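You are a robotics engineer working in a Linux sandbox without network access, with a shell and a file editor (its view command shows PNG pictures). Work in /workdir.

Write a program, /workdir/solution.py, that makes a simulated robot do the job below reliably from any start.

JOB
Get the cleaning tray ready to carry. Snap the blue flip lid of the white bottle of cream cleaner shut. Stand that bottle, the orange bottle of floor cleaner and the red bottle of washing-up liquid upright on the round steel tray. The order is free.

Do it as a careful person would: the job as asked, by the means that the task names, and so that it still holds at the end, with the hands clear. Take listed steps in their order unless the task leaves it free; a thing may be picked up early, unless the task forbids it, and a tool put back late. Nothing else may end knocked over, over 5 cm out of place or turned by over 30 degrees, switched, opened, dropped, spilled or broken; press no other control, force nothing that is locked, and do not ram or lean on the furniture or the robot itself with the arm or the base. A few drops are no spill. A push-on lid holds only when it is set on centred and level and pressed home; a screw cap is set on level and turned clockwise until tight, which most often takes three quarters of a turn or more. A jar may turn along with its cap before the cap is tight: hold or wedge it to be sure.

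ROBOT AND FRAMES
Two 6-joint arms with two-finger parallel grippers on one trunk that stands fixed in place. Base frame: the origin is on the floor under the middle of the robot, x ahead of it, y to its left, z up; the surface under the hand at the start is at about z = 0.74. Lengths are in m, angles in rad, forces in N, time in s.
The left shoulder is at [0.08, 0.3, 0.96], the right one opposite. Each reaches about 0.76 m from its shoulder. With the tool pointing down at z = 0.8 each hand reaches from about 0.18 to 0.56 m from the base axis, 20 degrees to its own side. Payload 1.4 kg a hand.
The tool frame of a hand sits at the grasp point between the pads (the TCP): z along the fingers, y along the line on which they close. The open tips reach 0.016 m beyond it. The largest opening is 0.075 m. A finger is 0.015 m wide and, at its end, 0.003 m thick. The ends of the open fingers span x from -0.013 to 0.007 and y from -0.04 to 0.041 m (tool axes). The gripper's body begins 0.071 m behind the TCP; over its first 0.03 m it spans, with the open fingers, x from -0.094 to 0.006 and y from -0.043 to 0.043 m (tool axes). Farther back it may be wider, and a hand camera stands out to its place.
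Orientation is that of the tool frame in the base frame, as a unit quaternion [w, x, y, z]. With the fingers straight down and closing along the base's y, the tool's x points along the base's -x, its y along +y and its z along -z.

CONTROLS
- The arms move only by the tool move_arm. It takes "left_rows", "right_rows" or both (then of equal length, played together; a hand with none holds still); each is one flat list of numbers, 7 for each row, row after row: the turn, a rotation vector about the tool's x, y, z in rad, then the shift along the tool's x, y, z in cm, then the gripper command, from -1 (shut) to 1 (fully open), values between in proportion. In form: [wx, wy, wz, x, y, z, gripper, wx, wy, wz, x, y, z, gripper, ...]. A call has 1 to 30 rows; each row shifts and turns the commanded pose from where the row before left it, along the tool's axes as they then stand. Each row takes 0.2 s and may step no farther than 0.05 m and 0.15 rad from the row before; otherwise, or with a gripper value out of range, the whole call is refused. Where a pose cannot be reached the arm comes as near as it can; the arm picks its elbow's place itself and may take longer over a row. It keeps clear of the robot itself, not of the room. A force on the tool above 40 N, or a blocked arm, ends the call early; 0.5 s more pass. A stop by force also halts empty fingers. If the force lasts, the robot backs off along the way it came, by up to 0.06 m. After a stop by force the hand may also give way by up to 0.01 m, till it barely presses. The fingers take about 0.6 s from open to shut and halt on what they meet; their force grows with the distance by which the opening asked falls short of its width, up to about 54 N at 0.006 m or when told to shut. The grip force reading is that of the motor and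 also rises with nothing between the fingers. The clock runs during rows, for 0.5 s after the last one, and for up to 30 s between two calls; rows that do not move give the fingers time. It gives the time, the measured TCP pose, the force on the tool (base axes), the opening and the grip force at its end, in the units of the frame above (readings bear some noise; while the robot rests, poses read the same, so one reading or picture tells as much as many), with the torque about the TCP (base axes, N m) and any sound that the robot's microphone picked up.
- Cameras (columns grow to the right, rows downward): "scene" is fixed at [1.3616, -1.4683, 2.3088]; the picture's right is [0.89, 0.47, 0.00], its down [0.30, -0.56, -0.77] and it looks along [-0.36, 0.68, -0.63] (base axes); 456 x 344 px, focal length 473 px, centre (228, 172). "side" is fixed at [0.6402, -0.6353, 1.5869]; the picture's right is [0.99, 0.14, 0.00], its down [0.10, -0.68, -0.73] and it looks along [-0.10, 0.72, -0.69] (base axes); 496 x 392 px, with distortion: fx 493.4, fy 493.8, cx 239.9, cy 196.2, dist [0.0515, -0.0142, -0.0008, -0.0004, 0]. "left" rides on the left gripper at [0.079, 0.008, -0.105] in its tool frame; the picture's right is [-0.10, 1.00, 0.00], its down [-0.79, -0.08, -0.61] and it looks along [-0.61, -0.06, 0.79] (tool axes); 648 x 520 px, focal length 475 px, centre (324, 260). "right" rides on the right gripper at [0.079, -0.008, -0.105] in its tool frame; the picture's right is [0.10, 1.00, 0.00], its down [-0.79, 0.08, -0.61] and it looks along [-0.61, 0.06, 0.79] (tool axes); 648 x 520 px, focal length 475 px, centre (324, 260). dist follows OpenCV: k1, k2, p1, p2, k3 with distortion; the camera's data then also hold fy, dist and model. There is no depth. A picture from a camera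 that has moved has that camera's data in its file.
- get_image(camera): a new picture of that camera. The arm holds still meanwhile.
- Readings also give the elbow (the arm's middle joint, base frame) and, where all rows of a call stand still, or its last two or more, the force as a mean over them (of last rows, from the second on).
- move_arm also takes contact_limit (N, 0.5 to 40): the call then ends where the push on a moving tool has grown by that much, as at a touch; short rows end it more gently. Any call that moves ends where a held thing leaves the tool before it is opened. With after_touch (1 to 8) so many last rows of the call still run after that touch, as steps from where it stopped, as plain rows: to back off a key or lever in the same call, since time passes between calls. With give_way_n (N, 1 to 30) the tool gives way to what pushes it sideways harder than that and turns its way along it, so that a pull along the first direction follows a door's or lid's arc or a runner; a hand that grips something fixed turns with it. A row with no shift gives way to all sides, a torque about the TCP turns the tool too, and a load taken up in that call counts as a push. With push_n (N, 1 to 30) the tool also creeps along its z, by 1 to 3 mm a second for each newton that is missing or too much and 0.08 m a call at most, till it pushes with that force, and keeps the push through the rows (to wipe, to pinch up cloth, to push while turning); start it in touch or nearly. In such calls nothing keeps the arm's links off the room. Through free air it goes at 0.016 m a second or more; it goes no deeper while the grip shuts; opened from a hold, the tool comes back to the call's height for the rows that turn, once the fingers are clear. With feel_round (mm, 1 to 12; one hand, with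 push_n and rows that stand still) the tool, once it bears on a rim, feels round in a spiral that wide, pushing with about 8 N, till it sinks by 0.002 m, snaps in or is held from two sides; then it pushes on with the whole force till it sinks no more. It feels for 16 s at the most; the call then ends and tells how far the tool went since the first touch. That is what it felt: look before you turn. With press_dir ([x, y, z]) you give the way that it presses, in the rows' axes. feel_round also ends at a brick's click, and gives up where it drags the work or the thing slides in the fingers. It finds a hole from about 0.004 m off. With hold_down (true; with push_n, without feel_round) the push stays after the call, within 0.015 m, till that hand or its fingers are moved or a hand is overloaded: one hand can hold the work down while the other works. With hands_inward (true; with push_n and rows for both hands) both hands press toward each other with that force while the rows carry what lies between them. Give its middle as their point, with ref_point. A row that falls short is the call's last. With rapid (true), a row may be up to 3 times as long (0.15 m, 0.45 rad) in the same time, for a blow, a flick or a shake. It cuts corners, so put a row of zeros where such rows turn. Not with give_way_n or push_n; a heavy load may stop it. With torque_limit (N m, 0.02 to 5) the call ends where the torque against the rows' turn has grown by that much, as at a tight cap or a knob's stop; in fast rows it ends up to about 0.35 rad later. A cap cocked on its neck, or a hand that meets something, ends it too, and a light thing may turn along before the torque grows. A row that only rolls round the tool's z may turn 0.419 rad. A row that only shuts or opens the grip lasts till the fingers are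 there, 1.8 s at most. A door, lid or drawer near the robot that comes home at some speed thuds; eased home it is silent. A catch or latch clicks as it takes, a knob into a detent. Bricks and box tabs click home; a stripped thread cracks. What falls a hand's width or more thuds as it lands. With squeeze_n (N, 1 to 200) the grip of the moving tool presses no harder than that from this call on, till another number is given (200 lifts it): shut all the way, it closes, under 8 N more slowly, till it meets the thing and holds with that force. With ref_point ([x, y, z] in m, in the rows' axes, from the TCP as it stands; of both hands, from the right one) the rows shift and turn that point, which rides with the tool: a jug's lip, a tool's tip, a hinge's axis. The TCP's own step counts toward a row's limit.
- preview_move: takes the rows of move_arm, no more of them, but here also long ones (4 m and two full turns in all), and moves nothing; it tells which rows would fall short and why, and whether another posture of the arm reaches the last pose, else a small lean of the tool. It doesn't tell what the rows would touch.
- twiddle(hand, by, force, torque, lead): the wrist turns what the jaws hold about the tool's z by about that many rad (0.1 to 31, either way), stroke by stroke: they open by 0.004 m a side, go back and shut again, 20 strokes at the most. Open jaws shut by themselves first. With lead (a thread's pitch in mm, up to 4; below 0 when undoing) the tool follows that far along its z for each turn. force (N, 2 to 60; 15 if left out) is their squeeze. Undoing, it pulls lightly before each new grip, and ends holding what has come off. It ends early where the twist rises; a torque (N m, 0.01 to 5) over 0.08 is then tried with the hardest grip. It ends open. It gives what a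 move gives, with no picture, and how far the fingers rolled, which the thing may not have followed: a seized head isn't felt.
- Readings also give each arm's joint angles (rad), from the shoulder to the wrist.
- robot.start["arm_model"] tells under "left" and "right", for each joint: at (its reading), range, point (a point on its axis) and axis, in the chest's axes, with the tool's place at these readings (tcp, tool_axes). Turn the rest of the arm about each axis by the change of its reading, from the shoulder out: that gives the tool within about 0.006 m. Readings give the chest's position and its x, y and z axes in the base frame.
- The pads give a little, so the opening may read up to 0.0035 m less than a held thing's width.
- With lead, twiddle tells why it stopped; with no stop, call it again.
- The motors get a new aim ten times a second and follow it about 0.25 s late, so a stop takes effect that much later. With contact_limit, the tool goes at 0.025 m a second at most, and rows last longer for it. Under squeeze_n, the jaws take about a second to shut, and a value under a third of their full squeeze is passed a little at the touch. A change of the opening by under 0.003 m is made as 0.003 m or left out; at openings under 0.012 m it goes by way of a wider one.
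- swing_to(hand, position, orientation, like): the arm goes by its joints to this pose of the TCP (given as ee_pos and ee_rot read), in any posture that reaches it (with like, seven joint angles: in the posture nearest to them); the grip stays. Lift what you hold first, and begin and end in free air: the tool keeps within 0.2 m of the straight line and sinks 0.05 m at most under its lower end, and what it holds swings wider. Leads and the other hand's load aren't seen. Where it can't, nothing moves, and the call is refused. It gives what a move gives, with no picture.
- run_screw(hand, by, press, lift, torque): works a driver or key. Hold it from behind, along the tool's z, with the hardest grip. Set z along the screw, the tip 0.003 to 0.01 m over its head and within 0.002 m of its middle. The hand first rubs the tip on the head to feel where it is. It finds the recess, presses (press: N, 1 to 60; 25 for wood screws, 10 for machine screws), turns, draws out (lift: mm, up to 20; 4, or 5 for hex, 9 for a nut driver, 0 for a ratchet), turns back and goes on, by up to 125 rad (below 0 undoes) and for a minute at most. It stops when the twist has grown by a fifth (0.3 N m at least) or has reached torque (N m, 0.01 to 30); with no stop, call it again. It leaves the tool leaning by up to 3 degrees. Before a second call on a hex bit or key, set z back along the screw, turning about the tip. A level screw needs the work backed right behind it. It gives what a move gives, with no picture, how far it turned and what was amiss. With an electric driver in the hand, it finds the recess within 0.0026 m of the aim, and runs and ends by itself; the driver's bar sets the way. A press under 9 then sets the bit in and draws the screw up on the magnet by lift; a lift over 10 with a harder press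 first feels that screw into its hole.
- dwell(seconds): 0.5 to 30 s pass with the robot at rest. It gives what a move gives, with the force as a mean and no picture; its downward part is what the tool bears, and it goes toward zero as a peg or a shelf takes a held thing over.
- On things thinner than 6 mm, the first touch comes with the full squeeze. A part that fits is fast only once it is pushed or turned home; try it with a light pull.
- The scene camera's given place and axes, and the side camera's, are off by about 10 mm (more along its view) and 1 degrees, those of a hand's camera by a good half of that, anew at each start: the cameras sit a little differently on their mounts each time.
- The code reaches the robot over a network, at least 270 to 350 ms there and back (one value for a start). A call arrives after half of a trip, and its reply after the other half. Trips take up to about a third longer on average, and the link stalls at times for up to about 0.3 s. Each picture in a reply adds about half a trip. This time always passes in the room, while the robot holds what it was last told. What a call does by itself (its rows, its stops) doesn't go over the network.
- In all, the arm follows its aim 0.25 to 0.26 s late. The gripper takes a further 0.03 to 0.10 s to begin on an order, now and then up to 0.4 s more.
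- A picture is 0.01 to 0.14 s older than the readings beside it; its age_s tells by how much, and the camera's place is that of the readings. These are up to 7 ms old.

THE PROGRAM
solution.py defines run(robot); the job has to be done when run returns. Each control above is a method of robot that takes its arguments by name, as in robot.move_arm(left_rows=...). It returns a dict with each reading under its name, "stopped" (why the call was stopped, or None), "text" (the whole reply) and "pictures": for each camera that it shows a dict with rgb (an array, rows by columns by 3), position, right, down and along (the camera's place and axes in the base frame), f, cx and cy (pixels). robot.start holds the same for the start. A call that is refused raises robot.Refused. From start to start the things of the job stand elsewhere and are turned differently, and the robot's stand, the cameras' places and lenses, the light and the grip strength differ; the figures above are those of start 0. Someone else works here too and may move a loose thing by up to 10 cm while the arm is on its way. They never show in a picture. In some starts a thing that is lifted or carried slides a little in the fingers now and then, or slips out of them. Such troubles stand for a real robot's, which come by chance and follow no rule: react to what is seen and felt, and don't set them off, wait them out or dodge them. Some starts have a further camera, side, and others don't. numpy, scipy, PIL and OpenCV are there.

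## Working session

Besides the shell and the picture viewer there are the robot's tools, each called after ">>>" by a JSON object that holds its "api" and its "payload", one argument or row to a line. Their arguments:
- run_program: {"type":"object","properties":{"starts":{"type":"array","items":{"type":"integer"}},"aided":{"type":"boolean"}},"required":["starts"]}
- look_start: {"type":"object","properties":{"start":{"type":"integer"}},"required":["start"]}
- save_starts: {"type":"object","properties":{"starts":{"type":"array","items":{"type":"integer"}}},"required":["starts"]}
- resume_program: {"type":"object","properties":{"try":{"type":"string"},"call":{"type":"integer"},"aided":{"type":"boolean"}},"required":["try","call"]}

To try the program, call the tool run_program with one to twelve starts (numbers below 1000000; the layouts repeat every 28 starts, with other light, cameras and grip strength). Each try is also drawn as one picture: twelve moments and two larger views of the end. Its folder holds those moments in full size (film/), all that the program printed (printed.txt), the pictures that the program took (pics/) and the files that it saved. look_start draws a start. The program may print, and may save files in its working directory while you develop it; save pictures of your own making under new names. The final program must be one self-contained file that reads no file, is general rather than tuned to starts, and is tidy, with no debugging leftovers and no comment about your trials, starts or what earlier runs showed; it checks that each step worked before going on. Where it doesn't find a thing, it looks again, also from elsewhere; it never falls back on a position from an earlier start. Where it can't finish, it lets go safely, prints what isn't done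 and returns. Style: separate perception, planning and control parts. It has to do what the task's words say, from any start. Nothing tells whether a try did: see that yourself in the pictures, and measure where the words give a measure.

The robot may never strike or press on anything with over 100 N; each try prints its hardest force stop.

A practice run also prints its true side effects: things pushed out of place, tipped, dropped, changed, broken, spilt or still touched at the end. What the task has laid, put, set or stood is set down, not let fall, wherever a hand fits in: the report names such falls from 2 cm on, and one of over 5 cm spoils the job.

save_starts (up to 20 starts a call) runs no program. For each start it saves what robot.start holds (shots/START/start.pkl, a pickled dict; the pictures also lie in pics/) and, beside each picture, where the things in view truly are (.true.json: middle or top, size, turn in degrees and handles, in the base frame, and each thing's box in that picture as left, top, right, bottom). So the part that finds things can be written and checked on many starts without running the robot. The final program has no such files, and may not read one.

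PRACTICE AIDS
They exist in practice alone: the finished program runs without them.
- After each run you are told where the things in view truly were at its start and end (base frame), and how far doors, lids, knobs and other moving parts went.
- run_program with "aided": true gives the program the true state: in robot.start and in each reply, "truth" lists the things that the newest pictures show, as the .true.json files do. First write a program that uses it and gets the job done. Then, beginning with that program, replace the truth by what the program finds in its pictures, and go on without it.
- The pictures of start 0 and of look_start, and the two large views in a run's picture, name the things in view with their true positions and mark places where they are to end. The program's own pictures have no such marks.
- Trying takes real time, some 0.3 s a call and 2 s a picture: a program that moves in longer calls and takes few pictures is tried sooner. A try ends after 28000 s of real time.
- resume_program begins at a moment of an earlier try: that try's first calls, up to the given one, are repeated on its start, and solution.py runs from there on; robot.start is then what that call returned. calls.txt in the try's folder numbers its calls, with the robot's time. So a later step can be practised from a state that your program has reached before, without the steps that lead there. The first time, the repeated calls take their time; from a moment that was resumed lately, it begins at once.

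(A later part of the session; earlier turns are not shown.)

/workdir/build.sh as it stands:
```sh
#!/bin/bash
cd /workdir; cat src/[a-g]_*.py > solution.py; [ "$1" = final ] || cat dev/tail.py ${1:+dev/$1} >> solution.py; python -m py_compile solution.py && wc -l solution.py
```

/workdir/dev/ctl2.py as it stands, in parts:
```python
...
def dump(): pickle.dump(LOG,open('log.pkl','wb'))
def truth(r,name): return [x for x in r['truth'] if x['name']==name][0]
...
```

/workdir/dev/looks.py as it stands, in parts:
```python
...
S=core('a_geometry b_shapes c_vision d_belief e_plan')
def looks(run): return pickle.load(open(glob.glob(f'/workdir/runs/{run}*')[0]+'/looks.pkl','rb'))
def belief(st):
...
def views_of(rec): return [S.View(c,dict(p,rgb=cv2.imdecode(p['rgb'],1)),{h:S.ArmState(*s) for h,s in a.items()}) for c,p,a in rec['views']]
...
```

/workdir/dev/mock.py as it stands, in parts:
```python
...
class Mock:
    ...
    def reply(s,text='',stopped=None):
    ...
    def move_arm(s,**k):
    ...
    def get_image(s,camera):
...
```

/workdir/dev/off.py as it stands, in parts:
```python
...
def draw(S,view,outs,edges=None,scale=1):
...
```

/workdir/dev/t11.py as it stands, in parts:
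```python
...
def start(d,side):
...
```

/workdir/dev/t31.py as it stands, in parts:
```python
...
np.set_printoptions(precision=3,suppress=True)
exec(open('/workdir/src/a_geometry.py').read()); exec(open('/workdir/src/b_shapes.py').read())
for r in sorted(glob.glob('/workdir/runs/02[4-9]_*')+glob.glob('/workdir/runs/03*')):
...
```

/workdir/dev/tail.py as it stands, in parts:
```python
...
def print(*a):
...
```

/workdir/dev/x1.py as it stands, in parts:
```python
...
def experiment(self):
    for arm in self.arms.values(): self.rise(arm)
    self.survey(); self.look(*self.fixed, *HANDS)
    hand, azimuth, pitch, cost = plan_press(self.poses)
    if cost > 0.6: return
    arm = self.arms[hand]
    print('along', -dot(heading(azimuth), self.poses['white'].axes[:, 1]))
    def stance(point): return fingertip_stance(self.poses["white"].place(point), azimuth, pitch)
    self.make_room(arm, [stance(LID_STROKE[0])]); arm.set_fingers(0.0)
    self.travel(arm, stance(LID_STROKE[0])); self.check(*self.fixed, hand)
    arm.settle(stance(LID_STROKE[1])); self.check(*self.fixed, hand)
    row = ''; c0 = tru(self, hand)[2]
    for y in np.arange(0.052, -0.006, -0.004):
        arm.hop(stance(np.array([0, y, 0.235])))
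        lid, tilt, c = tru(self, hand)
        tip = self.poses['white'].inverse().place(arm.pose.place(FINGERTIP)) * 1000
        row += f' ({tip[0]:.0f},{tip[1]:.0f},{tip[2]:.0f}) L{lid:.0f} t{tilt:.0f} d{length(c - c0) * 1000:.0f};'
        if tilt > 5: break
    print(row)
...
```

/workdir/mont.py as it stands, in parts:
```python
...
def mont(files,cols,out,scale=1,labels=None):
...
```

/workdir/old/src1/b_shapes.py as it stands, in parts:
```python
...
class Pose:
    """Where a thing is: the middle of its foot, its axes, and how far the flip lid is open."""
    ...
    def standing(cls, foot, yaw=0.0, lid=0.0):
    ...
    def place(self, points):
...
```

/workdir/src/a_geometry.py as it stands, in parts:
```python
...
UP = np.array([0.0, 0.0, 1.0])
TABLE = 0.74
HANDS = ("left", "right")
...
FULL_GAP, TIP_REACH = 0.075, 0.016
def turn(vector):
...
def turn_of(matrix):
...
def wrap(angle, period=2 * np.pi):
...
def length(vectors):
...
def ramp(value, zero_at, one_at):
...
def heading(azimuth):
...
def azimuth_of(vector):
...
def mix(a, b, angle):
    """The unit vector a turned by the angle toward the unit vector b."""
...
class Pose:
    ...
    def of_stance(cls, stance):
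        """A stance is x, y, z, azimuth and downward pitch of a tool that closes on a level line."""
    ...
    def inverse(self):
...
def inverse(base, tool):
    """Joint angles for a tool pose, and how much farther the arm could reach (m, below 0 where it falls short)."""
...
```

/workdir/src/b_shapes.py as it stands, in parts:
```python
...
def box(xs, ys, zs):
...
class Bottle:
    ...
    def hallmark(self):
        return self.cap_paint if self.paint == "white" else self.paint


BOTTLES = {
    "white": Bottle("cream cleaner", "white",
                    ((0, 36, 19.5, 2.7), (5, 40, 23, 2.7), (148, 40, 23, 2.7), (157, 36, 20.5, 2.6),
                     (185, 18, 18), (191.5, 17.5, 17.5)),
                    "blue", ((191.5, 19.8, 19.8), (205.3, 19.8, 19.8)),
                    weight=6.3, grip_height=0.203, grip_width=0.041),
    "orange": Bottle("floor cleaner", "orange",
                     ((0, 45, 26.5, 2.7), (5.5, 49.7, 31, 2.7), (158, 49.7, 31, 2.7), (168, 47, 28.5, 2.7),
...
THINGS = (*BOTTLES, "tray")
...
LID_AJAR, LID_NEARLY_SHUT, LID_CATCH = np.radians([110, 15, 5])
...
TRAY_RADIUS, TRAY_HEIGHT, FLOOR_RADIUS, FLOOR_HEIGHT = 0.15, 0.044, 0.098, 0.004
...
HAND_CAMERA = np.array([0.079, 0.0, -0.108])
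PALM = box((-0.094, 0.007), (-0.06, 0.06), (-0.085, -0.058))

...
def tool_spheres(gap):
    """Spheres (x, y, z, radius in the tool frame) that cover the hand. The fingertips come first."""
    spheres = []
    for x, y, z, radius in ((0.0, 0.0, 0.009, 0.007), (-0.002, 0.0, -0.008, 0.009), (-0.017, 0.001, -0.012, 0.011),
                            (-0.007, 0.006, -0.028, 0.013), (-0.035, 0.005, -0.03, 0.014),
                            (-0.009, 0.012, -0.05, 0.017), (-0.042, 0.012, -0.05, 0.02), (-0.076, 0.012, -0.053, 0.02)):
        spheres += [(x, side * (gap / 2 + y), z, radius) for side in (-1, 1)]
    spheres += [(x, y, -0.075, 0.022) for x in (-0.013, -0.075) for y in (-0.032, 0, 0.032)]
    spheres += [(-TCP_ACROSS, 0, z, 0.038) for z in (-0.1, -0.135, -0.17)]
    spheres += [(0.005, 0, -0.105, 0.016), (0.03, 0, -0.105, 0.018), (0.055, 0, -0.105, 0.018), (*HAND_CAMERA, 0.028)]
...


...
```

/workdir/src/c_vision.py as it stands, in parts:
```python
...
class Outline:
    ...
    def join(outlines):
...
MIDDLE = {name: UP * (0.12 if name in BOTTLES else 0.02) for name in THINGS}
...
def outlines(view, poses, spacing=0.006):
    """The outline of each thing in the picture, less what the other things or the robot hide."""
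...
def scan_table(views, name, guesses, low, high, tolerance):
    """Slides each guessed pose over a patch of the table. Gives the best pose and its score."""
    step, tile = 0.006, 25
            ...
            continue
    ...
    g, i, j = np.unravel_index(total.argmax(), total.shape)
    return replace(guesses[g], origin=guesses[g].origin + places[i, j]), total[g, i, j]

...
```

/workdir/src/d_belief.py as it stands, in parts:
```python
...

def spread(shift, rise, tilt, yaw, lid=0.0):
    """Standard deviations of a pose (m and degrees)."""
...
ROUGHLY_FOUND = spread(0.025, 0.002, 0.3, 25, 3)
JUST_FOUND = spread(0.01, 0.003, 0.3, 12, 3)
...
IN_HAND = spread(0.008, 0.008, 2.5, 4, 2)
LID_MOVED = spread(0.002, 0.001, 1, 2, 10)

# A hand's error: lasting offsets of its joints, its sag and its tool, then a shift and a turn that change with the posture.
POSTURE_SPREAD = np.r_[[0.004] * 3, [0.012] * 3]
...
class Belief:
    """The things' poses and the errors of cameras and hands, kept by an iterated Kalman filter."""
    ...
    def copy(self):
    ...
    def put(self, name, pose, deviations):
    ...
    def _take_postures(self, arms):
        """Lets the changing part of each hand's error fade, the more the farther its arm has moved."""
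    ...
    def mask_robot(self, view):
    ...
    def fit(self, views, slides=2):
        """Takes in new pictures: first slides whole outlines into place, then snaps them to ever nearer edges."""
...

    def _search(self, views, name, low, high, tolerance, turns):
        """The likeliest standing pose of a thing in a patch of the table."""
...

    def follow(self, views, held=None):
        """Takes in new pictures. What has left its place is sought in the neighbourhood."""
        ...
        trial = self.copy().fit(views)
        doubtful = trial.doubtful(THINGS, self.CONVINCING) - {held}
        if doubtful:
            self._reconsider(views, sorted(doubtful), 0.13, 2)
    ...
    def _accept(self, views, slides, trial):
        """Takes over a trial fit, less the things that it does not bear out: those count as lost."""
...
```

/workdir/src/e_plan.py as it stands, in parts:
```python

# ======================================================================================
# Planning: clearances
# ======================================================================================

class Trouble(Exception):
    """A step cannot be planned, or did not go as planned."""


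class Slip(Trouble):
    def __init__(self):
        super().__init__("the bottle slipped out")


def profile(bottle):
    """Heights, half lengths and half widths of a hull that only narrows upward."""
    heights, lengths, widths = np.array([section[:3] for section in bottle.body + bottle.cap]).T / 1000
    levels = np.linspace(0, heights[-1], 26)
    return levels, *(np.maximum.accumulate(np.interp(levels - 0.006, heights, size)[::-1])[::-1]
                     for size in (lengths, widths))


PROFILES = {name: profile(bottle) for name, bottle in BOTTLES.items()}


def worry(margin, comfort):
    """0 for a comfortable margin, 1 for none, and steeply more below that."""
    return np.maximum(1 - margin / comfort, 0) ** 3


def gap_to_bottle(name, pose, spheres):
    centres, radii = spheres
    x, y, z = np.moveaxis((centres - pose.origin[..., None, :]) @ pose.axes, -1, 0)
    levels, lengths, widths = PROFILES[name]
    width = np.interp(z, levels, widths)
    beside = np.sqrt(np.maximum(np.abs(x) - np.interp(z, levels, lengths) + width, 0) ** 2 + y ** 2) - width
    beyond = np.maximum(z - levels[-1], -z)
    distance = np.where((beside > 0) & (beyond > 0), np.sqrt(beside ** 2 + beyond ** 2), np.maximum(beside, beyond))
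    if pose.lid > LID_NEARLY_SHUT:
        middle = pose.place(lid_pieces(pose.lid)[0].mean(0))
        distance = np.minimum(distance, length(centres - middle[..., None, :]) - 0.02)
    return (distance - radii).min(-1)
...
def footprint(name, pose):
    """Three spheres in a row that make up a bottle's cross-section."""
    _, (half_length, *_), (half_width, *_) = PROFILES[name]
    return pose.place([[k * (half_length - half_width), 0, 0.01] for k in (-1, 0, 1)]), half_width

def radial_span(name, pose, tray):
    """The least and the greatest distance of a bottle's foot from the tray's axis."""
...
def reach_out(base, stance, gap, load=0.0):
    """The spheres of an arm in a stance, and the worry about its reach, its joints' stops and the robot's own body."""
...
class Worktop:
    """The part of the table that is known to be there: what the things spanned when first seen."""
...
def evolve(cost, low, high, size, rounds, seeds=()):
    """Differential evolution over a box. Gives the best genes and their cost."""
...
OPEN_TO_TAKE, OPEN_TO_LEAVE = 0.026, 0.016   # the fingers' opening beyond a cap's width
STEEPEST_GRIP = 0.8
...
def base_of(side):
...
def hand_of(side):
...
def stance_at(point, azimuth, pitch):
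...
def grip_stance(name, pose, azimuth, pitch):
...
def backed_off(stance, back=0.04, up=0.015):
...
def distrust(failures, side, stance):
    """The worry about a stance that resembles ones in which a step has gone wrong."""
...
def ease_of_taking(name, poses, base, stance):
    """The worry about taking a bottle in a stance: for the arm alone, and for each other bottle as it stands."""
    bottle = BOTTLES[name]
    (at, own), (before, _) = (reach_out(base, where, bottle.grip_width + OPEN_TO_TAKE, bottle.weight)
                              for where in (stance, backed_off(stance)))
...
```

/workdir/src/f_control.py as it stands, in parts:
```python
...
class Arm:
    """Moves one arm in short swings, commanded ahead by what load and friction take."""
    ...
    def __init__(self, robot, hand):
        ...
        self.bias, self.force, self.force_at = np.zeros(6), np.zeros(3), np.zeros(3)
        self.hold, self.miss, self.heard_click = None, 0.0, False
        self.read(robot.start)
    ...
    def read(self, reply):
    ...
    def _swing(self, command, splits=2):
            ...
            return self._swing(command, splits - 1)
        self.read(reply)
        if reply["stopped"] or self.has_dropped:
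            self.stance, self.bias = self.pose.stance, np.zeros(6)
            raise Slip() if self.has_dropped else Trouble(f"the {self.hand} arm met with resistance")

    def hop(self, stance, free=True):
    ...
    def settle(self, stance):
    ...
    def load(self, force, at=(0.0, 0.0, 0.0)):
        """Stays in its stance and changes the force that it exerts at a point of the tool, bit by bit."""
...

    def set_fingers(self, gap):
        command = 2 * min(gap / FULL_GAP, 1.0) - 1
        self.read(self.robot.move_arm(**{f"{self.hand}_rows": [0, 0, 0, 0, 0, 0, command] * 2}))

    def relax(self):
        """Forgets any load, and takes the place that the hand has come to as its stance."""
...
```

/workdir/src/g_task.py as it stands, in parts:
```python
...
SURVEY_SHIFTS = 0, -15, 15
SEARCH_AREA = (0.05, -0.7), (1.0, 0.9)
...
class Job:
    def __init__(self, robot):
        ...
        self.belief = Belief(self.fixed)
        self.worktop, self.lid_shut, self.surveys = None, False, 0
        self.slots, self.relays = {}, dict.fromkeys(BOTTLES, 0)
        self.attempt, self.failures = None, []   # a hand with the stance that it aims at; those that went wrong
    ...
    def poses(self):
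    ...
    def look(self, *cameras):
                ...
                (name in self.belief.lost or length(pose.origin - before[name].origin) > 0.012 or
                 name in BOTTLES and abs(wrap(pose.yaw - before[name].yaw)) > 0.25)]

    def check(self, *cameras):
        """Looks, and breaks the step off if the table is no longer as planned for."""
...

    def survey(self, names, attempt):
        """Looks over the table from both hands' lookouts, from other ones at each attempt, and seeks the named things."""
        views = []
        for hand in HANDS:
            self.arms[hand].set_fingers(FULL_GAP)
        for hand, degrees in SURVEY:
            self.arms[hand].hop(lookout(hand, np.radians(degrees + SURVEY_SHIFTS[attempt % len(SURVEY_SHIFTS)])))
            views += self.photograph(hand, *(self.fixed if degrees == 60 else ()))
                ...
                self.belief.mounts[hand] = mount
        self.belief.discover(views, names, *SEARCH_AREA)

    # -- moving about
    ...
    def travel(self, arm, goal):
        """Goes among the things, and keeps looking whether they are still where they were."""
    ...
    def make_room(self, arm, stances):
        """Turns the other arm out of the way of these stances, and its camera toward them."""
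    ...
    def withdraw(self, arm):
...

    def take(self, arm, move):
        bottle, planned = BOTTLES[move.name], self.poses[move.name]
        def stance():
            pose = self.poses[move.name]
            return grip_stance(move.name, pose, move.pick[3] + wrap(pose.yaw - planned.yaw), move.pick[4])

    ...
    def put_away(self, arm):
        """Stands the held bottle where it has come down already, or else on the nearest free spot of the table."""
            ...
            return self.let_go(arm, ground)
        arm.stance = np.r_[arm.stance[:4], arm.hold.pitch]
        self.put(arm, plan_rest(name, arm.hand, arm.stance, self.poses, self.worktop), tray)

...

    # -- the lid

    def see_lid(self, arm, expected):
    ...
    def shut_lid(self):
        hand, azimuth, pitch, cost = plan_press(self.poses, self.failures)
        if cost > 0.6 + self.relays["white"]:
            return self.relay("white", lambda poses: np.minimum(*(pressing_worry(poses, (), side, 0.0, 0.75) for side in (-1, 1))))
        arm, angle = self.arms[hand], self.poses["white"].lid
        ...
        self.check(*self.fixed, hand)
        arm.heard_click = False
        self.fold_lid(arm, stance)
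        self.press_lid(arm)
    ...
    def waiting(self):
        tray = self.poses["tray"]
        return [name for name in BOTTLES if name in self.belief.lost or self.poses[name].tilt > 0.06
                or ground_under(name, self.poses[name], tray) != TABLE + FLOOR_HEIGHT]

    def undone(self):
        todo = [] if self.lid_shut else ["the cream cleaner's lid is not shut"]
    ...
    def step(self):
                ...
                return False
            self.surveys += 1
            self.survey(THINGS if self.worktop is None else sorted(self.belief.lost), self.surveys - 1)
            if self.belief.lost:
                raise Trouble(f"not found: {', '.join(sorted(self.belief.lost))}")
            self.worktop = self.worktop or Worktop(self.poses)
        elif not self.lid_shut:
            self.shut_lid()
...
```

```bash
cd /workdir; cp -r src old/src_031; cat dev/looks.py | head -30; cat dev/par.sh; cat > dev/t32.py <<'E'
"""evidence in the recorded discover calls, with and without the side camera"""
from looks import *
import glob
k,m=int(sys.argv[1]),int(sys.argv[2])
for r in sorted(glob.glob('/workdir/runs/03[12]_*'))[k::m]:
    for rec in looks(r.split('/')[-1]):
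        if rec['kind']=='discover':
            a=rec['after']; print(r[-12:],rec['n'],*(f"{n[0]} {a['support'][n]:.2f}/{a['sight'][n]}" for n in rec['args'][0]))
E
cd dev; python t32.py 0 1
```

```text
from off import *
S=core('a_geometry b_shapes c_vision d_belief e_plan')
def looks(run): return pickle.load(open(glob.glob(f'/workdir/runs/{run}*')[0]+'/looks.pkl','rb'))
def belief(st):
    B=S.Belief.__new__(S.Belief);vars(B).update(st);B.poses={n:S.Pose(*p) for n,p in st['poses'].items()};B.errors=B.errors.copy();B.covariance=B.covariance.copy();return B
def views_of(rec): return [S.View(c,dict(p,rgb=cv2.imdecode(p['rgb'],1)),{h:S.ArmState(*s) for h,s in a.items()}) for c,p,a in rec['views']]
def show(run,ns,cams=None,out='/workdir/v/a.png',cols=3,scale=.75):
    ims=[];lab=[]
    for rec in looks(run):
        if rec['n'] not in ns: continue
        B=belief(rec['after']);V=views_of(rec);B.fit(V,1)
        for v in V:
            if cams and v.camera not in cams: continue
            im=draw(S,v,S.outlines(v,B.poses),scale=2)
            ims.append(cv2.resize(im,(648,520),interpolation=cv2.INTER_AREA));lab.append(f"{rec['n']} {v.camera}")
    mont(ims,cols,out,scale,lab)
if __name__=='__main__': show(sys.argv[1],eval(sys.argv[2]),sys.argv[3].split(',') if len(sys.argv)>3 else None)
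#!/bin/bash
cd /workdir/dev; f=$1; shift
OMP_NUM_THREADS=1 python $f 0 2 "$@" > /tmp/a.txt 2>&1 & OMP_NUM_THREADS=1 python $f 1 2 "$@" > /tmp/b.txt 2>&1; wait; sort -s -k1,1 /tmp/a.txt /tmp/b.txt
031_start199 42 w 0.70/633 o 0.62/554 r 0.63/444 t 0.78/662
031_start203 42 w 0.81/674 o 0.77/567 r 0.75/240 t 0.87/673
031_start204 42 w 0.81/790 o 0.75/424 r 0.66/305 t 0.83/694
031_start210 42 w 0.74/668 o 0.83/450 r 0.71/222 t 0.85/666
031_start211 42 w 0.68/717 o 0.69/605 r 0.67/349 t 0.85/650
031_start215 42 w 0.73/793 o 0.74/485 r 0.67/613 t 0.85/703
031_start216 42 w 0.73/695 o 0.69/623 r 0.66/700 t 0.85/692
031_start217 42 w 0.79/656 o 0.67/465 r 0.60/280 t 0.82/647
031_start220 42 w 0.76/582 o 0.72/703 r 0.78/546 t 0.82/659
031_start221 42 w 0.80/638 o 0.60/654 r 0.73/518 t 0.85/679
031_start222 42 w 0.81/810 o 0.73/636 r 0.69/568 t 0.88/757
031_start223 42 w 0.77/528 o 0.77/477 r 0.57/472 t 0.79/630
032_start199 42 w 0.70/639 o 0.62/550 r 0.63/444 t 0.78/664
032_start199 253 o 0.00/0
032_start203 42 w 0.81/677 o 0.76/561 r 0.75/239 t 0.86/669
032_start203 179 r 0.57/115
032_start204 42 w 0.81/799 o 0.75/423 r 0.65/307 t 0.83/692
032_start204 169 r 0.00/0
032_start210 42 w 0.74/670 o 0.83/446 r 0.70/221 t 0.86/669
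032_start210 170 o 0.00/0
032_start211 42 w 0.69/717 o 0.68/607 r 0.67/350 t 0.85/651
032_start211 157 o 0.00/0
032_start215 42 w 0.73/795 o 0.74/489 r 0.67/603 t 0.84/704
032_start215 322 w 0.79/648
032_start216 42 w 0.73/696 o 0.69/624 r 0.67/697 t 0.85/693
032_start216 153 r 0.32/115
032_start217 42 w 0.81/659 o 0.67/470 r 0.60/282 t 0.82/644
032_start217 236 w 0.00/0
032_start220 42 w 0.76/594 o 0.73/705 r 0.78/543 t 0.81/659
032_start220 213 r 0.00/0
032_start221 42 w 0.80/639 o 0.61/638 r 0.72/498 t 0.86/679
032_start221 165 o 0.00/0
032_start222 42 w 0.81/808 o 0.74/640 r 0.69/556 t 0.88/764
032_start222 237 w 0.00/0
032_start223 42 w 0.76/529 o 0.78/478 r 0.56/470 t 0.76/634
032_start223 266 w 0.00/0
```

```bash
cd /workdir/dev; python - <<'E'
from looks import *
ims=[];lab=[]
for run,n in (('032_start203',184),('032_start216',158)):
    rec=[r for r in looks(run) if r['n']==n][0]
    B=belief(rec['after']);V=views_of(rec);B.fit(V,1);print(B.poses['red'].origin)
    for v in V[:2]:
        ims.append(cv2.resize(draw(S,v,S.outlines(v,B.poses),scale=2),(648,520),interpolation=cv2.INTER_AREA));lab.append(v.camera)
mont(ims,2,'/workdir/v/a.png',.85,lab)
E
```

```text
[0.105  0.8208 0.7399]
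[ 0.2007 -0.6245  0.7395]
```

View /workdir/v/a.png

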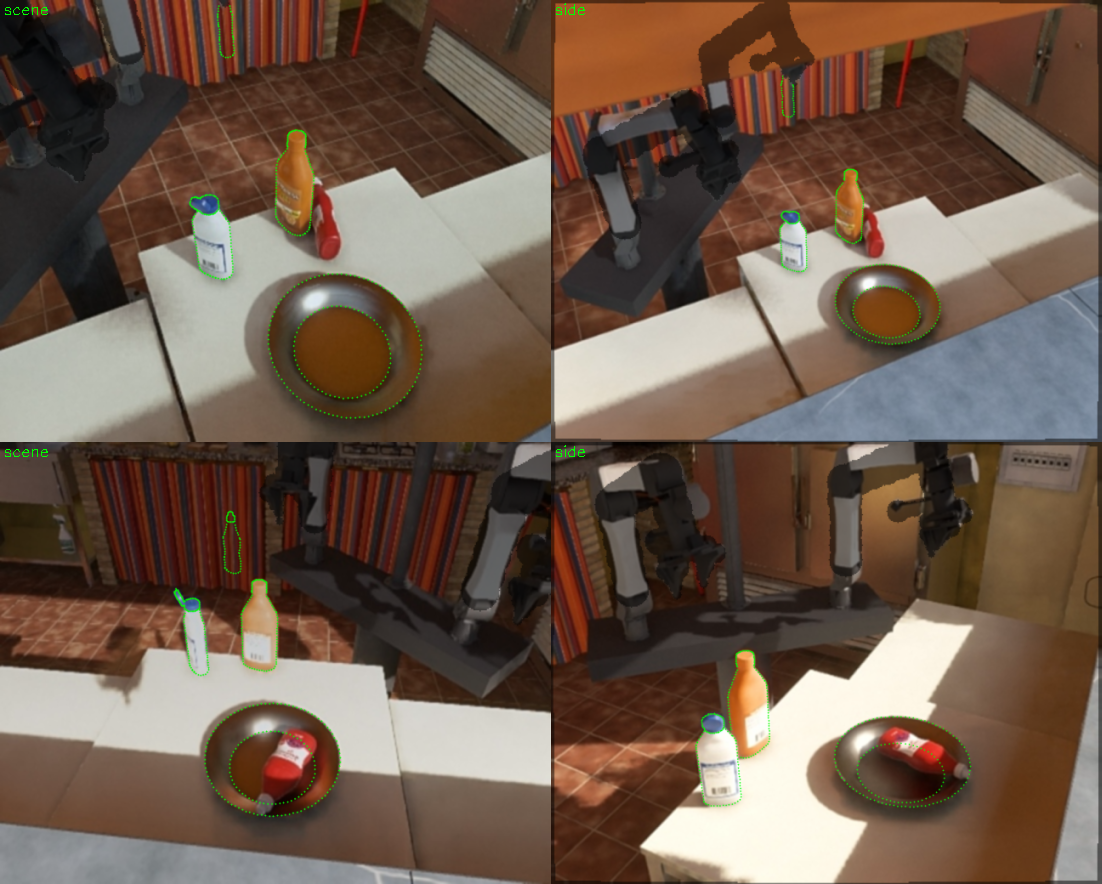

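```bash
cd /workdir; python - <<'E'
def sub(f,a,b,n=1):
    s=open(f).read(); assert s.count(a)>=1,(f,a); assert n==0 or s.count(a)==n,(f,a,s.count(a)); open(f,'w').write(s.replace(a,b))
# shapes
sub('src/b_shapes.py','''        return self.cap_paint if self.paint == "white" else self.paint
''','''        return self.cap_paint if self.paint == "white" else self.paint

    @property
    def half_length(self):
        return self.body[1][1] / 1000

    @property
    def half_width(self):
        return self.body[1][2] / 1000
''')
# belief
s=open('src/d_belief.py').read()
a=s.index('    def _search(self'); b=s.index('    def follow(self')
s=s[:a]+'''    def _guesses(self, name, turns, fallen=False):
        """Poses of a thing that stands or lies on the table at the origin, so many for each half turn."""
        lid = self.poses[name].lid if name in self.poses else LID_AJAR * (name == "white")
        if name not in BOTTLES:
            return [Pose.standing(TABLE * UP)]
        angles = np.arange(2 * turns if fallen or lid > LID_NEARLY_SHUT else turns) * np.pi / turns
        if not fallen:
            return [Pose.standing(TABLE * UP, yaw, lid) for yaw in angles]
        return [Pose((TABLE + half) * UP - MIDDLE[name][2] * along, np.stack([x, np.cross(along, x), along], -1), lid)
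                for along in heading(angles)
                for half, x in ((BOTTLES[name].half_width, np.cross(UP, along)), (BOTTLES[name].half_length, UP))]

    def _search(self, views, name, guesses, area, tolerance):
        for view in views:
            self.mask_robot(view)
        return scan_table(views, name, guesses, *area, tolerance)

    def _reconsider(self, views, names, radius, slides):
        """Seeks the named things anew around where they seem to be, and takes the poses that fit better."""
        best = self.copy().fit(views, slides)
        self._prefer(views, slides, best, {
            name: best._search(views, name, best._guesses(name, 9), around(best.poses[name], radius), 0.006)
            for name in names})

    def _prefer(self, views, slides, best, rivals):
        """Takes over those of the rival poses that fit better than the best so far."""
        for name, pose in rivals.items():
            rival = self.copy()
            rival.put(name, pose, JUST_FOUND)
            if rival.fit(views, slides).support[name] > max(best.support[name] + 0.03, self.CONVINCING):
                self.put(name, pose, JUST_FOUND)
                best = rival

    def discover(self, views, area=None):
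        """Finds all things standing in an area, or else the lost ones near where they were, standing or fallen."""
        earlier = self.copy()
        areas = dict.fromkeys(THINGS, area) if area else {name: around(self.poses[name], STRAY) for name in sorted(self.lost)}
        bottles = [name for name in areas if name in BOTTLES]
        self._take_postures(views[-1].arms)
        fallen = {name: self._search(views, name, self._guesses(name, 18, True), areas[name], 0.012)
                  for name in bottles if not area}
        for name in areas:
            self.put(name, self._search(views, name, self._guesses(name, 3), areas[name], 0.04), ROUGHLY_FOUND)
        self._reconsider(views, bottles, 0.02, 4)
        if fallen:
            self._prefer(views, 4, self.copy().fit(views, 4), fallen)
        self._accept(views, 4, self.copy().fit(views, 4))
        self.poses.update({name: pose for name, pose in earlier.poses.items() if name in self.lost})

'''+s[b:]
open('src/d_belief.py','w').write(s)
sub('src/d_belief.py','''def spread(shift''','''def around(pose, radius):
    return pose.origin - radius, pose.origin + radius


def spread(shift''')
sub('src/d_belief.py','''LID_MOVED = spread(0.002, 0.001, 1, 2, 10)
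''','''LID_MOVED = spread(0.002, 0.001, 1, 2, 10)
STRAY = 0.35   # how far a lost thing may have got
''')
sub('src/c_vision.py','Gives the best pose and its score."""','Gives the pose that fits best."""')
sub('src/c_vision.py','places[i, j]), total[g, i, j]','places[i, j])')
# plan
sub('src/e_plan.py','''# ======================================================================================
# Planning: the lid
''','''# ======================================================================================
# Planning: standing a fallen bottle up
# ======================================================================================

OVER_FALLEN = 0.06   # the height from which a hand comes down on a lying bottle


@dataclass(frozen=True)
class Raising:
    """A lying bottle is taken by its cap, drawn along a little and raised about the edge of its foot."""
    side: float
    facing: float   # over 0 where the fingers point toward the foot
    pull: float
    first_pitch: float
    last_pitch: float

    def stances(self, name, pose, count):
        shares = np.linspace(0, 1, count).reshape(-1, *np.ones(np.ndim(self.pull), int))
        azimuth, half, angle = azimuth_of(pose.axes[:, 2]), pose.origin[2] - TABLE, np.pi / 2 * shares
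        edge = pose.origin - half * UP + (self.pull * ramp(shares, 0, 0.3))[..., None] * heading(azimuth)
        cap = edge + half * mix(UP, -heading(azimuth), angle) + BOTTLES[name].grip_height * mix(heading(azimuth), UP, angle)
        return stance_at(cap, wrap(azimuth + np.pi * (self.facing > 0)),
                         self.first_pitch + shares * (self.last_pitch - self.first_pitch))

    def goal(self, name, pose):
        upright = turn(np.pi / 2 * np.cross(pose.axes[:, 2], UP)) @ pose.axes
        foot = self.stances(name, pose, 2)[-1][..., :3] - BOTTLES[name].grip_height * UP
        return Pose.standing(foot, azimuth_of(upright[:, 0]), pose.lid)


def plan_raising(name, poses, failures):
    bottle, pose, tray = BOTTLES[name], poses[name], poses["tray"]

    def cost(genes):
        raising = Raising(*genes.T)
        stances, goal = raising.stances(name, pose, 7), raising.goal(name, pose)
        stances = np.concatenate([stances, backed_off(stances[:1], up=OVER_FALLEN)])
        (centres, radii), own = reach_out(base_of(raising.side), stances, bottle.grip_width + OPEN_TO_TAKE, bottle.weight / 2)
        ground = TABLE + TRAY_HEIGHT * (length((centres - tray.origin)[..., :2]) < TRAY_RADIUS + radii)
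        own = own + worry((centres[..., 2] - radii - ground).min(-1), 0.009)
        total = (worry(gap_to_bottle(name, pose, (centres[0, :, FINGER_SPHERES:], radii[FINGER_SPHERES:])), 0.015)
                 + worry(radial_span(name, goal, tray)[0] - TRAY_RADIUS - 0.005, 0.03) + raising.pull
                 + 0.1 * (raising.last_pitch - 0.35) ** 2 + distrust(failures, raising.side, stances[0]))
        for other in BOTTLES.keys() - {name}:
            own = own + worry(gap_to_bottle(other, poses[other], (centres, radii)), 0.02)
            total = total + worry(gap_to_bottle(other, poses[other], footprint(name, goal)), 0.02)
        return total + own.max(0)

    genes, least = evolve(cost, np.array([-1, -1, 0, 0.5, 0]), np.array([1, 1, 0.12, 1.6, STEEPEST_GRIP]), 120, 50)
    if least > 2:
        raise Trouble(f"no hand can stand the {bottle.title} up")
    return Raising(*genes)


# ======================================================================================
# Planning: the lid
''')
sub('src/b_shapes.py','''PALM = box(''','''FINGER_SPHERES = 16   # so many of a hand's spheres cover its fingers
PALM = box(''')
sub('src/b_shapes.py','The fingertips come first.','The fingers come first.')
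sub('src/e_plan.py','''    _, (half_length, *_), (half_width, *_) = PROFILES[name]
    return pose.place([[k * (half_length - half_width), 0, 0.01] for k in (-1, 0, 1)]), half_width''','''    bottle = BOTTLES[name]
    return pose.place([[k * (bottle.half_length - bottle.half_width), 0, 0.01] for k in (-1, 0, 1)]), bottle.half_width''')
E
cat > dev/t33.py <<'E'
"""re-runs the recorded re-discoveries with the current code, and plans the raising"""
from looks import *
import glob,time
np.set_printoptions(precision=3,suppress=True,linewidth=200)
k,m=int(sys.argv[1]),int(sys.argv[2]); MID={'white':.1027,'orange':.124,'red':.1125}; out={}
for r in (['028_start25']+[f'032_start{s}' for s in (199,203,204,210,211,216,217,220,221,222,223)])[k::m]:
    R=looks(r); recs=[x for x in R if x['kind']=='discover']
    if len(recs)<2 or r[:3]=='028': continue
    rec=recs[1]; B=belief(rec['belief']); name=rec['args'][0][0]; t0=time.time(); V=views_of(rec); B.discover(V)
    T=[x['truth'][name] for x in R if name in x['truth']][-1]; p=B.poses[name]
    txt=f"{r} {name} lost {set(B.lost)} sup {B.support[name]:.2f}/{B.sight[name]} tilt {np.degrees(p.tilt):.0f}/{T['tilt']} err {((p.place([0,0,MID[name]])-T['centre'])*1000).round()} {time.time()-t0:.0f}s"
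    if not B.lost:
        pickle.dump({n:(q.origin,q.axes,q.lid) for n,q in B.poses.items()},open(f'/tmp/fallen_{r}.pkl','wb'))
        try: txt+=' '+str(np.array(list(vars(S.plan_raising(name,B.poses,[])).values())))
        except S.Trouble as e: txt+=' '+str(e)
    print(txt,flush=True)
E
cd dev; ./par.sh t33.py
```

```text
032_start199 orange lost set() sup 0.66/673 tilt 90/90 err [ 7. -0. -1.] 52s [-0.663  0.969  0.     1.186  0.35 ]
032_start203 red lost set() sup 0.72/424 tilt 90/90 err [-4. -0.  0.] 39s [0.386 0.584 0.085 0.536 0.334]
032_start204 red lost set() sup 0.64/442 tilt 90/90 err [-10.   4.  -1.] 28s [0.617 0.464 0.009 0.995 0.35 ]
032_start210 orange lost set() sup 0.74/394 tilt 90/90 err [-1.  0. -0.] 40s [0.616 0.237 0.096 1.585 0.35 ]
032_start211 orange lost set() sup 0.71/460 tilt 90/90 err [-3. -4.  0.] 50s [0.784 0.874 0.043 1.6   0.35 ]
032_start216 red lost {'red'} sup 0.00/0 tilt 0/82 err [-128. -118.   68.] 38s
032_start217 white lost set() sup 0.79/634 tilt 90/90 err [-2. -2.  1.] 23s [0.843 0.672 0.064 0.772 0.35 ]
032_start220 red lost set() sup 0.70/497 tilt 90/90 err [ 4. -3. -0.] 33s [0.273 0.69  0.022 1.201 0.35 ]
032_start221 orange lost {'orange'} sup 0.00/0 tilt 0/81 err [-107.   92.   72.] 58s
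032_start222 white lost set() sup 0.63/554 tilt 90/90 err [-4. -2.  1.] 24s [1.    0.572 0.059 1.279 0.364]
032_start223 white lost {'white'} sup 0.00/0 tilt 0/80 err [-118.   -4.   59.] 16s
```

```bash
cd /workdir; python - <<'E'
def sub(f,a,b,n=1):
    s=open(f).read(); assert s.count(a)>=1,(f,a); assert n==0 or s.count(a)==n,(f,a,s.count(a)); open(f,'w').write(s.replace(a,b))
f='src/f_control.py'
sub(f,'''        self.read(reply)
        if reply["stopped"] or self.has_dropped:
''','''        self.read(reply)
        if self.hold is None and splits and "left the tool" in str(reply["stopped"]):   # late news of a slip
            return self._swing(command, splits - 1)
        if reply["stopped"] or self.has_dropped:
''')
sub(f,'''    def set_fingers(self, gap):
        command = 2 * min(gap / FULL_GAP, 1.0) - 1
        self.read(self.robot.move_arm(**{f"{self.hand}_rows": [0, 0, 0, 0, 0, 0, command] * 2}))
''','''    def set_fingers(self, gap, squeeze=FULL_SQUEEZE):
        command = 2 * min(gap / FULL_GAP, 1.0) - 1
        limit = {"squeeze_n": squeeze} if squeeze != self.squeeze else {}
        self.read(self.robot.move_arm(**{f"{self.hand}_rows": [0, 0, 0, 0, 0, 0, command] * 2}, **limit))
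        self.squeeze = squeeze
''')
sub(f,'''@dataclass(frozen=True)
class Hold:''','''FULL_SQUEEZE, PIVOT_SQUEEZE = 200.0, 15.0   # N; under the lighter one a cap can swivel between the pads


@dataclass(frozen=True)
class Hold:''')
sub(f,'self.hold, self.miss, self.heard_click = None, 0.0, False','self.hold, self.squeeze, self.miss, self.heard_click = None, FULL_SQUEEZE, 0.0, False')
f='src/g_task.py'
sub(f,'name in BOTTLES and abs(wrap(pose.yaw - before[name].yaw)) > 0.25)]','name in BOTTLES and length(turn_of(pose.axes @ before[name].axes.T)) > 0.25)]')
sub(f,'''    def survey(self, names, attempt):
        """Looks over the table from both hands' lookouts, from other ones at each attempt, and seeks the named things."""
        views = []
''','''    def survey(self):
        """Looks over the table from both hands' lookouts, from other ones each time, and seeks what is not known."""
        views, shift = [], SURVEY_SHIFTS[self.surveys % len(SURVEY_SHIFTS)]
        self.surveys += 1
''')
sub(f,'degrees + SURVEY_SHIFTS[attempt % len(SURVEY_SHIFTS)]','degrees + shift')
sub(f,'''        self.belief.discover(views, names, *SEARCH_AREA)
''','''        self.belief.discover(views, None if self.worktop else SEARCH_AREA)
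        if self.belief.lost:
            raise Trouble(f"not found: {', '.join(sorted(self.belief.lost))}")
        self.worktop = self.worktop or Worktop(self.poses)
''')
sub(f,'''            self.surveys += 1
            self.survey(THINGS if self.worktop is None else sorted(self.belief.lost), self.surveys - 1)
            if self.belief.lost:
                raise Trouble(f"not found: {', '.join(sorted(self.belief.lost))}")
            self.worktop = self.worktop or Worktop(self.poses)
''','''            self.survey()
        elif self.fallen():
            self.stand_up(self.fallen()[0])
''')
s=open(f).read(); a=s.index('    def take(self'); b=s.index('        pose = self.poses[move.name]\n        upright')
s=s[:a]+'''    def grasp(self, arm, name, stance, rise=0.015, squeeze=FULL_SQUEEZE):
        """Closes the fingers on a bottle's cap. The stance is a function, so that it follows what is seen."""
        bottle = BOTTLES[name]
        arm.set_fingers(bottle.grip_width + OPEN_TO_TAKE)
        self.travel(arm, backed_off(stance(), up=rise))
        self.check(*self.fixed, arm.hand)
        arm.hop(backed_off(stance(), 0.03, rise - 0.01))
        for _ in range(3):
            arm.settle(stance())
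            self.check(*self.fixed, arm.hand)
            if length(arm.pose.origin - stance()[:3]) < 0.003:
                break
        arm.set_fingers(0.0, squeeze)
        if abs(arm.gap - bottle.grip_width) > 0.006:
            arm.set_fingers(bottle.grip_width + OPEN_TO_TAKE)
            raise Trouble(f"the fingers did not close on the {bottle.title}'s cap")

    def take(self, arm, move):
        bottle, planned = BOTTLES[move.name], self.poses[move.name]

        def stance():
            pose = self.poses[move.name]
            return grip_stance(move.name, pose, move.pick[3] + wrap(pose.yaw - planned.yaw), move.pick[4])

        self.grasp(arm, move.name, stance)
'''+s[b:]
open(f,'w').write(s)
sub(f,'''        arm.stance = np.r_[arm.stance[:4], arm.hold.pitch]
''','''        arm.load(BOTTLES[name].weight * UP)
        arm.stance = np.r_[arm.stance[:4], arm.hold.pitch]
''')
sub(f,'''    # -- the lid
''','''    def stand_up(self, name):
        bottle, raising = BOTTLES[name], plan_raising(name, self.poses, self.failures)
        arm = self.arms[hand_of(raising.side)]

        def arc():
            return raising.stances(name, self.poses[name], 13)

        self.attempt = arm.hand, arc()[0]
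        self.make_room(arm, arc())
        self.grasp(arm, name, lambda: arc()[0], OVER_FALLEN, PIVOT_SQUEEZE)
        try:
            arm.load(0.45 * bottle.weight * UP)
            for stance in arc()[1:]:
                arm.hop(stance)
        except Trouble:
            arm.relax()
            arm.set_fingers(bottle.grip_width + OPEN_TO_LEAVE)
            raise
        arm.hold = Hold(name, Pose.of_stance(arm.stance).inverse() @ raising.goal(name, self.poses[name]), arm.stance[4])
        arm.set_fingers(0.0)
        self.put_away(arm)
        self.withdraw(arm)

    # -- the lid
''')
sub(f,'''    def undone(self):''','''    def fallen(self):
        return [name for name in BOTTLES if self.poses[name].tilt > 1.2]

    def undone(self):''')
sub(f,'''        if cost > 0.6 + self.relays["white"]:
''','''        if cost + 0.35 * self.presses > 0.6 + self.relays["white"]:
''')
sub(f,'''        arm.heard_click = False
''','''        arm.heard_click, self.presses = False, self.presses + 1
''')
sub(f,'''        self.worktop, self.lid_shut, self.surveys = None, False, 0
''','''        self.worktop, self.lid_shut, self.surveys, self.presses = None, False, 0, 0
''')
E
cat > dev/rx.py <<'E'

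# dev: resume after a drop, with the belief of the earlier try; stops once the bottle stands
import glob as _glob
_init = Job.__init__
def init(self, robot):
    _init(self, robot); self.fixed = ('scene', 'side')
    best = None
    for d in _glob.glob('/workdir/runs/032_start*') :
        try: S = pickle.load(open(d + '/swings.pkl', 'rb'))
        except Exception: continue
        e = sum(length([s for s in S if s['hand'] == h][-1]['q'] - self.arms[h].joints) for h in HANDS)
        t = {x['name']: x for x in robot.start.get('truth', [])}
        R = None
        if 'round tray' in t:
            R = pickle.load(open(d + '/looks.pkl', 'rb')); e = length(np.array(R[-1]['truth']['tray']['centre']) - t['round tray']['centre'])
        if best is None or e < best[0]: best = e, d
    print('FROM', best)
    R = pickle.load(open(best[1] + '/looks.pkl', 'rb')); st = [r for r in R if r['kind'] == 'discover'][1]['belief']
    B = Belief.__new__(Belief); vars(B).update(st); B.poses = {n: Pose(*p) for n, p in st['poses'].items()}; self.belief = B
    self.worktop = Worktop({n: Pose(*p) for n, p in R[1]['after']['poses'].items()}); self.lid_shut = True
    B.poses = {n: Pose(*p) for n, p in pickle.load(open('/workdir/dev/fallen/fallen_' + best[1].split('/')[-1] + '.pkl', 'rb')).items()}
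    for n in B.lost: B.put(n, B.poses[n], JUST_FOUND)
Job.__init__ = init
Job.rise = lambda *a: None
Job.deliver_next = lambda *a: (_ for _ in ()).throw(SystemExit)
_su = Job.stand_up
def stand_up(self, name):
    global _NAME
    _NAME = name; print('#', SPY.n, 'stand_up', name); _su(self, name)
Job.stand_up = stand_up
_hop = Arm.hop
def hop(self, stance, free=True):
    _hop(self, stance, free)
    if self.squeeze < 100:
        SPY.get_image(camera='scene'); t = SPY.truth.get(_NAME, {})
        print(f'  #{SPY.n} arc', stance, 'off', ((self.pose.origin - stance[:3]) * 1000).round(), 'gap', self.gap, 'mid', t.get('centre'), 'tilt', t.get('tilt'), 'F', SPY.last[self.hand + '_ft_force'])
Arm.hop = hop
_run2 = run
def run(robot):
    try: _run2(robot)
    except SystemExit: pass
E
mkdir -p dev/fallen; cp /tmp/fallen_*.pkl dev/fallen/; ./build.sh rx.py; tail -8 runs/032_start220/calls.txt; tail -3 runs/032_start199/calls.txt
```

```text
1953 solution.py
211 245.0 s swing_to
212 246.3 s dwell
213 246.8 s get_image
214 254.8 s dwell
215 255.1 s get_image
216 255.6 s get_image
217 256.1 s get_image
218 256.6 s get_image
256 310.1 s get_image
257 310.6 s get_image
258 311.1 s get_image
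```

>>> {"api": "resume_program", "payload": {
  "try": "032_start220",
  "call": 215,
  "aided": true
}}

```text
start 220: the program ran to its end; ended at 328 s after 78 calls; force stops 0; side effects: none; picture: runs/033_start220/film.png
truly, at the start (base frame, m): cream cleaner flip lid middle [0.777, -0.272, 0.964], turned to 110.0 degrees (shut 0.0, open 150.0); cream cleaner middle [0.778, -0.242, 0.843], turned 178.0 degrees; round tray middle [0.798, 0.144, 0.763], turned 28.0 degrees; cleaner bottle middle [0.57, -0.105, 0.864], turned 84.0 degrees; washing-up liquid middle [0.383, 0.136, 0.852], turned 16.0 degrees; lid middle [0.57, -0.105, 0.979], turned 84.0 degrees
truly, at the end (base frame, m): cream cleaner flip lid middle [0.777, -0.272, 0.964], turned to 110.0 degrees (shut 0.0, open 150.0); cream cleaner middle [0.778, -0.242, 0.843], turned 178.0 degrees; round tray middle [0.799, 0.143, 0.763], turned 28.0 degrees; cleaner bottle middle [0.57, -0.105, 0.864], turned 84.0 degrees; washing-up liquid middle [0.649, 0.23, 0.853], turned 79.0 degrees; lid middle [0.57, -0.105, 0.979], turned 84.0 degrees
truly, parts that move: cream cleaner flip lid turns from 0 (shut) to 150 (open) degrees: 110 at the start, 110 to 110 on the way, 110 at the end
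FROM (np.float64(0.0), '/workdir/runs/032_start220')
calls 78 cpu 5
```

```bash
cd /workdir; python rep.py 033_start220 0 999 r | cut -c1-220
```

```text
FROM (np.float64(0.0), '/workdir/runs/032_start220')
  #5 look sdlr | r s0.69/355 3,-2,-0 y-0 t90/90
# 5 stand_up red
  #15 look sdlr | r s0.70/482 3,-2,-0 y-0 t90/90 | off [ 3  1 -1] h0.76
  #21 look sdl | r s0.74/367 3,-2,-0 y-0 t90/90 | off [-1  0 -1] h0.83
  #29 look sdl | r s0.77/250 3,-3,-0 y0 t90/90 | off [ 1 -2  2] h0.84
#30 t=286 load 0->2 gap 0.0304 off [ 1.498 -2.815  1.712] F [-0.3, -0.4, 1.0]
  #32 arc [0.392 0.195 0.765 0.068 1.208] off [ 2. -2.  1.] gap 0.0304 mid [0.482, 0.203, 0.765] tilt 90 F [3.4, -2.3, -1.6]
  #34 arc [0.39  0.194 0.791 0.073 1.136] off [ 0. -1. -0.] gap 0.0304 mid [0.479, 0.205, 0.779] tilt 82 F [2.2, 0.4, -3.7]
  #36 arc [0.393 0.194 0.817 0.073 1.065] off [ 1. -2. -0.] gap 0.0304 mid [0.479, 0.205, 0.794] tilt 74 F [4.4, -1.4, -4.8]
  #38 arc [0.398 0.195 0.842 0.073 0.993] off [ 1. -1. -0.] gap 0.0304 mid [0.479, 0.206, 0.807] tilt 66 F [5.9, -1.2, -2.5]
  #40 arc [0.41  0.195 0.864 0.073 0.922] off [-3.  1. -2.] gap 0.0302 mid [0.481, 0.208, 0.818] tilt 58 F [0.6, -0.1, -7.4]
  #42 arc [0.427 0.197 0.885 0.073 0.85 ] off [-7.  3. -6.] gap 0.0302 mid [0.49, 0.209, 0.828] tilt 51 F [-2.7, 0.5, -6.4]
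  #44 arc [0.447 0.198 0.903 0.073 0.779] off [-2.  2. -3.] gap 0.0302 mid [0.506, 0.209, 0.84] tilt 40 F [-3.6, 0.3, -5.6]
  #46 arc [0.47  0.2   0.919 0.073 0.707] off [-5.  2. -4.] gap 0.0302 mid [0.516, 0.209, 0.847] tilt 32 F [-6.1, 1.4, -1.8]
  #48 arc [0.494 0.202 0.931 0.073 0.636] off [-5.  2. -7.] gap 0.0302 mid [0.53, 0.211, 0.851] tilt 25 F [-5.1, 1.5, -3.8]
  #50 arc [0.519 0.204 0.94  0.073 0.564] off [ -7.   2. -10.] gap 0.0302 mid [0.547, 0.213, 0.853] tilt 19 F [-6.5, 1.4, -4.8]
  #52 arc [0.546 0.205 0.945 0.073 0.493] off [-6.  2. -9.] gap 0.0302 mid [0.578, 0.215, 0.863] tilt 21 F [-3.8, -0.4, -3.8]
  #54 arc [0.573 0.207 0.947 0.073 0.421] off [-4.  0. -6.] gap 0.0302 mid [0.608, 0.216, 0.869] tilt 20 F [-9.8, 1.8, -4.3]
  #56 arc [0.6   0.209 0.946 0.073 0.35 ] off [-4.  0. -8.] gap 0.0302 mid [0.626, 0.218, 0.862] tilt 13 F [-7.0, 1.0, -3.5]
#57 t=307 put_away
  #62 look sdlr | r s0.00/0 -32,-8,-16 y8 t1/13 | off [-3  1 -6] h0.00
#62 t=308 load 0->0 gap 0.0299 off [0. 0. 0.] F [-6.3, 1.6, -4.7]
#65 t=315 withdraw
  #78 look sdlr | r s0.43/492 -11,-4,-1 y17 t7/0 | t s0.82/393 -1,-5,-2 ['red']
calls 78 cpu 5
```

```bash
cd /workdir; python - <<'E'
def sub(f,a,b,n=1):
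    s=open(f).read(); assert s.count(a)>=1,(f,a); assert n==0 or s.count(a)==n,(f,a,s.count(a)); open(f,'w').write(s.replace(a,b))
f='src/e_plan.py'
sub(f,'''        return stance_at(cap, wrap(azimuth + np.pi * (self.facing > 0)),
                         self.first_pitch + shares * (self.last_pitch - self.first_pitch))
''','''        along = self.last_pitch - np.sign(self.facing) * np.pi / 2 * (1 - np.maximum(shares, SWIVEL_SHARE))
        pitch = self.first_pitch + (along - self.first_pitch) * ramp(shares, 0, SWIVEL_SHARE)
        return stance_at(cap, wrap(azimuth + np.pi * (self.facing > 0)), pitch)
''')
sub(f,'''OVER_FALLEN = 0.06   # the height from which a hand comes down on a lying bottle
''','''OVER_FALLEN = 0.06    # the height from which a hand comes down on a lying bottle
SWIVEL_SHARE = 7 / 12   # so far up, the bottle's weight swivels it between the pads; from there the hand turns with it
''')
sub(f,'raising.stances(name, pose, 7)','raising.stances(name, pose, 13)')
sub(f,'0.1 * (raising.last_pitch - 0.35) ** 2','0.2 * (raising.last_pitch - 0.6) ** 2')
sub('src/d_belief.py','''        doubtful = trial.doubtful(THINGS, self.CONVINCING) - {held}
''','''        leaning = {name for name, pose in trial.poses.items() if UPRIGHT < pose.tilt < FALLEN}
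        doubtful = (trial.doubtful(THINGS, self.CONVINCING) | leaning - self.lost) - {held}
''')
sub('src/d_belief.py','''STRAY = 0.35 ''','''UPRIGHT, FALLEN = 0.06, 1.2   # tilts
STRAY = 0.35 ''')
sub('src/g_task.py','self.poses[name].tilt > 0.06','self.poses[name].tilt > UPRIGHT')
sub('src/g_task.py','self.poses[name].tilt > 1.2','self.poses[name].tilt > FALLEN')
E
cat > dev/t34.py <<'E'
from looks import *
np.set_printoptions(precision=3,suppress=True,linewidth=200)
for f in sorted(glob.glob('/workdir/dev/fallen/*.pkl')):
    P={n:S.Pose(*p) for n,p in pickle.load(open(f,'rb')).items()}; name=[n for n in P if P[n].tilt>1][0]
    ev=S.evolve; c=[]
    S.evolve=lambda *a:(c.append(ev(*a)),c[-1])[1]
    try: r=S.plan_raising(name,P,[]); print(f[-12:-4],name,np.array(list(vars(r).values())),round(c[0][1],2),r.stances(name,P[name],13)[[0,7,12]].ravel())
    except S.Trouble as e: print(f[-12:-4],e,c)
    S.evolve=ev
E
cd dev; python t34.py; cd ..; ./build.sh rx.py; for s in 199 203 204 210 211 217 222; do echo $s $(tail -4 runs/032_start$s/calls.txt | head -1); done
```

```text
start199 orange [-0.746  0.735  0.037  1.181  0.673] 0.04 [ 0.423 -0.13   0.77   0.321  1.181  0.499 -0.105  0.949  0.321  0.018  0.644 -0.057  0.981  0.321  0.673]
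start203 no hand can stand the washing-up liquid up [(array([0.386, 0.516, 0.11 , 0.711, 0.503]), np.float64(3.5693095354738795))]
start204 red [0.466 0.44  0.009 1.517 0.644] 0.01 [ 0.435  0.433  0.778 -0.794  1.517  0.506  0.361  0.927 -0.794 -0.01   0.6    0.266  0.946 -0.794  0.644]
start210 no hand can stand the floor cleaner up [(array([0.737, 0.837, 0.042, 1.317, 0.8  ]), np.float64(2.806105028842363))]
start211 orange [0.697 0.57  0.037 1.6   0.8  ] 0.38 [0.291 0.158 0.771 0.094 1.6   0.373 0.166 0.95  0.094 0.146 0.525 0.18  0.981 0.094 0.8  ]
start217 white [0.463 0.437 0.099 1.062 0.627] 0.1 [ 0.531  0.052  0.764 -1.006  1.062  0.53   0.053  0.916 -1.006 -0.027  0.599 -0.056  0.943 -1.006  0.627]
start220 red [0.236 0.334 0.022 1.23  0.749] 0.03 [0.392 0.194 0.765 0.069 1.23  0.471 0.2   0.918 0.069 0.094 0.601 0.209 0.946 0.069 0.749]
start222 white [0.985 0.792 0.059 0.994 0.706] 0.06 [ 0.42   0.129  0.78  -0.923  0.994  0.451  0.088  0.926 -0.923  0.052  0.531 -0.017  0.943 -0.923  0.706]
1957 solution.py
199 255 309.6 s get_image
203 181 238.5 s get_image
204 171 208.4 s get_image
210 172 210.8 s get_image
211 159 199.5 s get_image
217 238 267.7 s get_image
222 239 292.2 s get_image
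```

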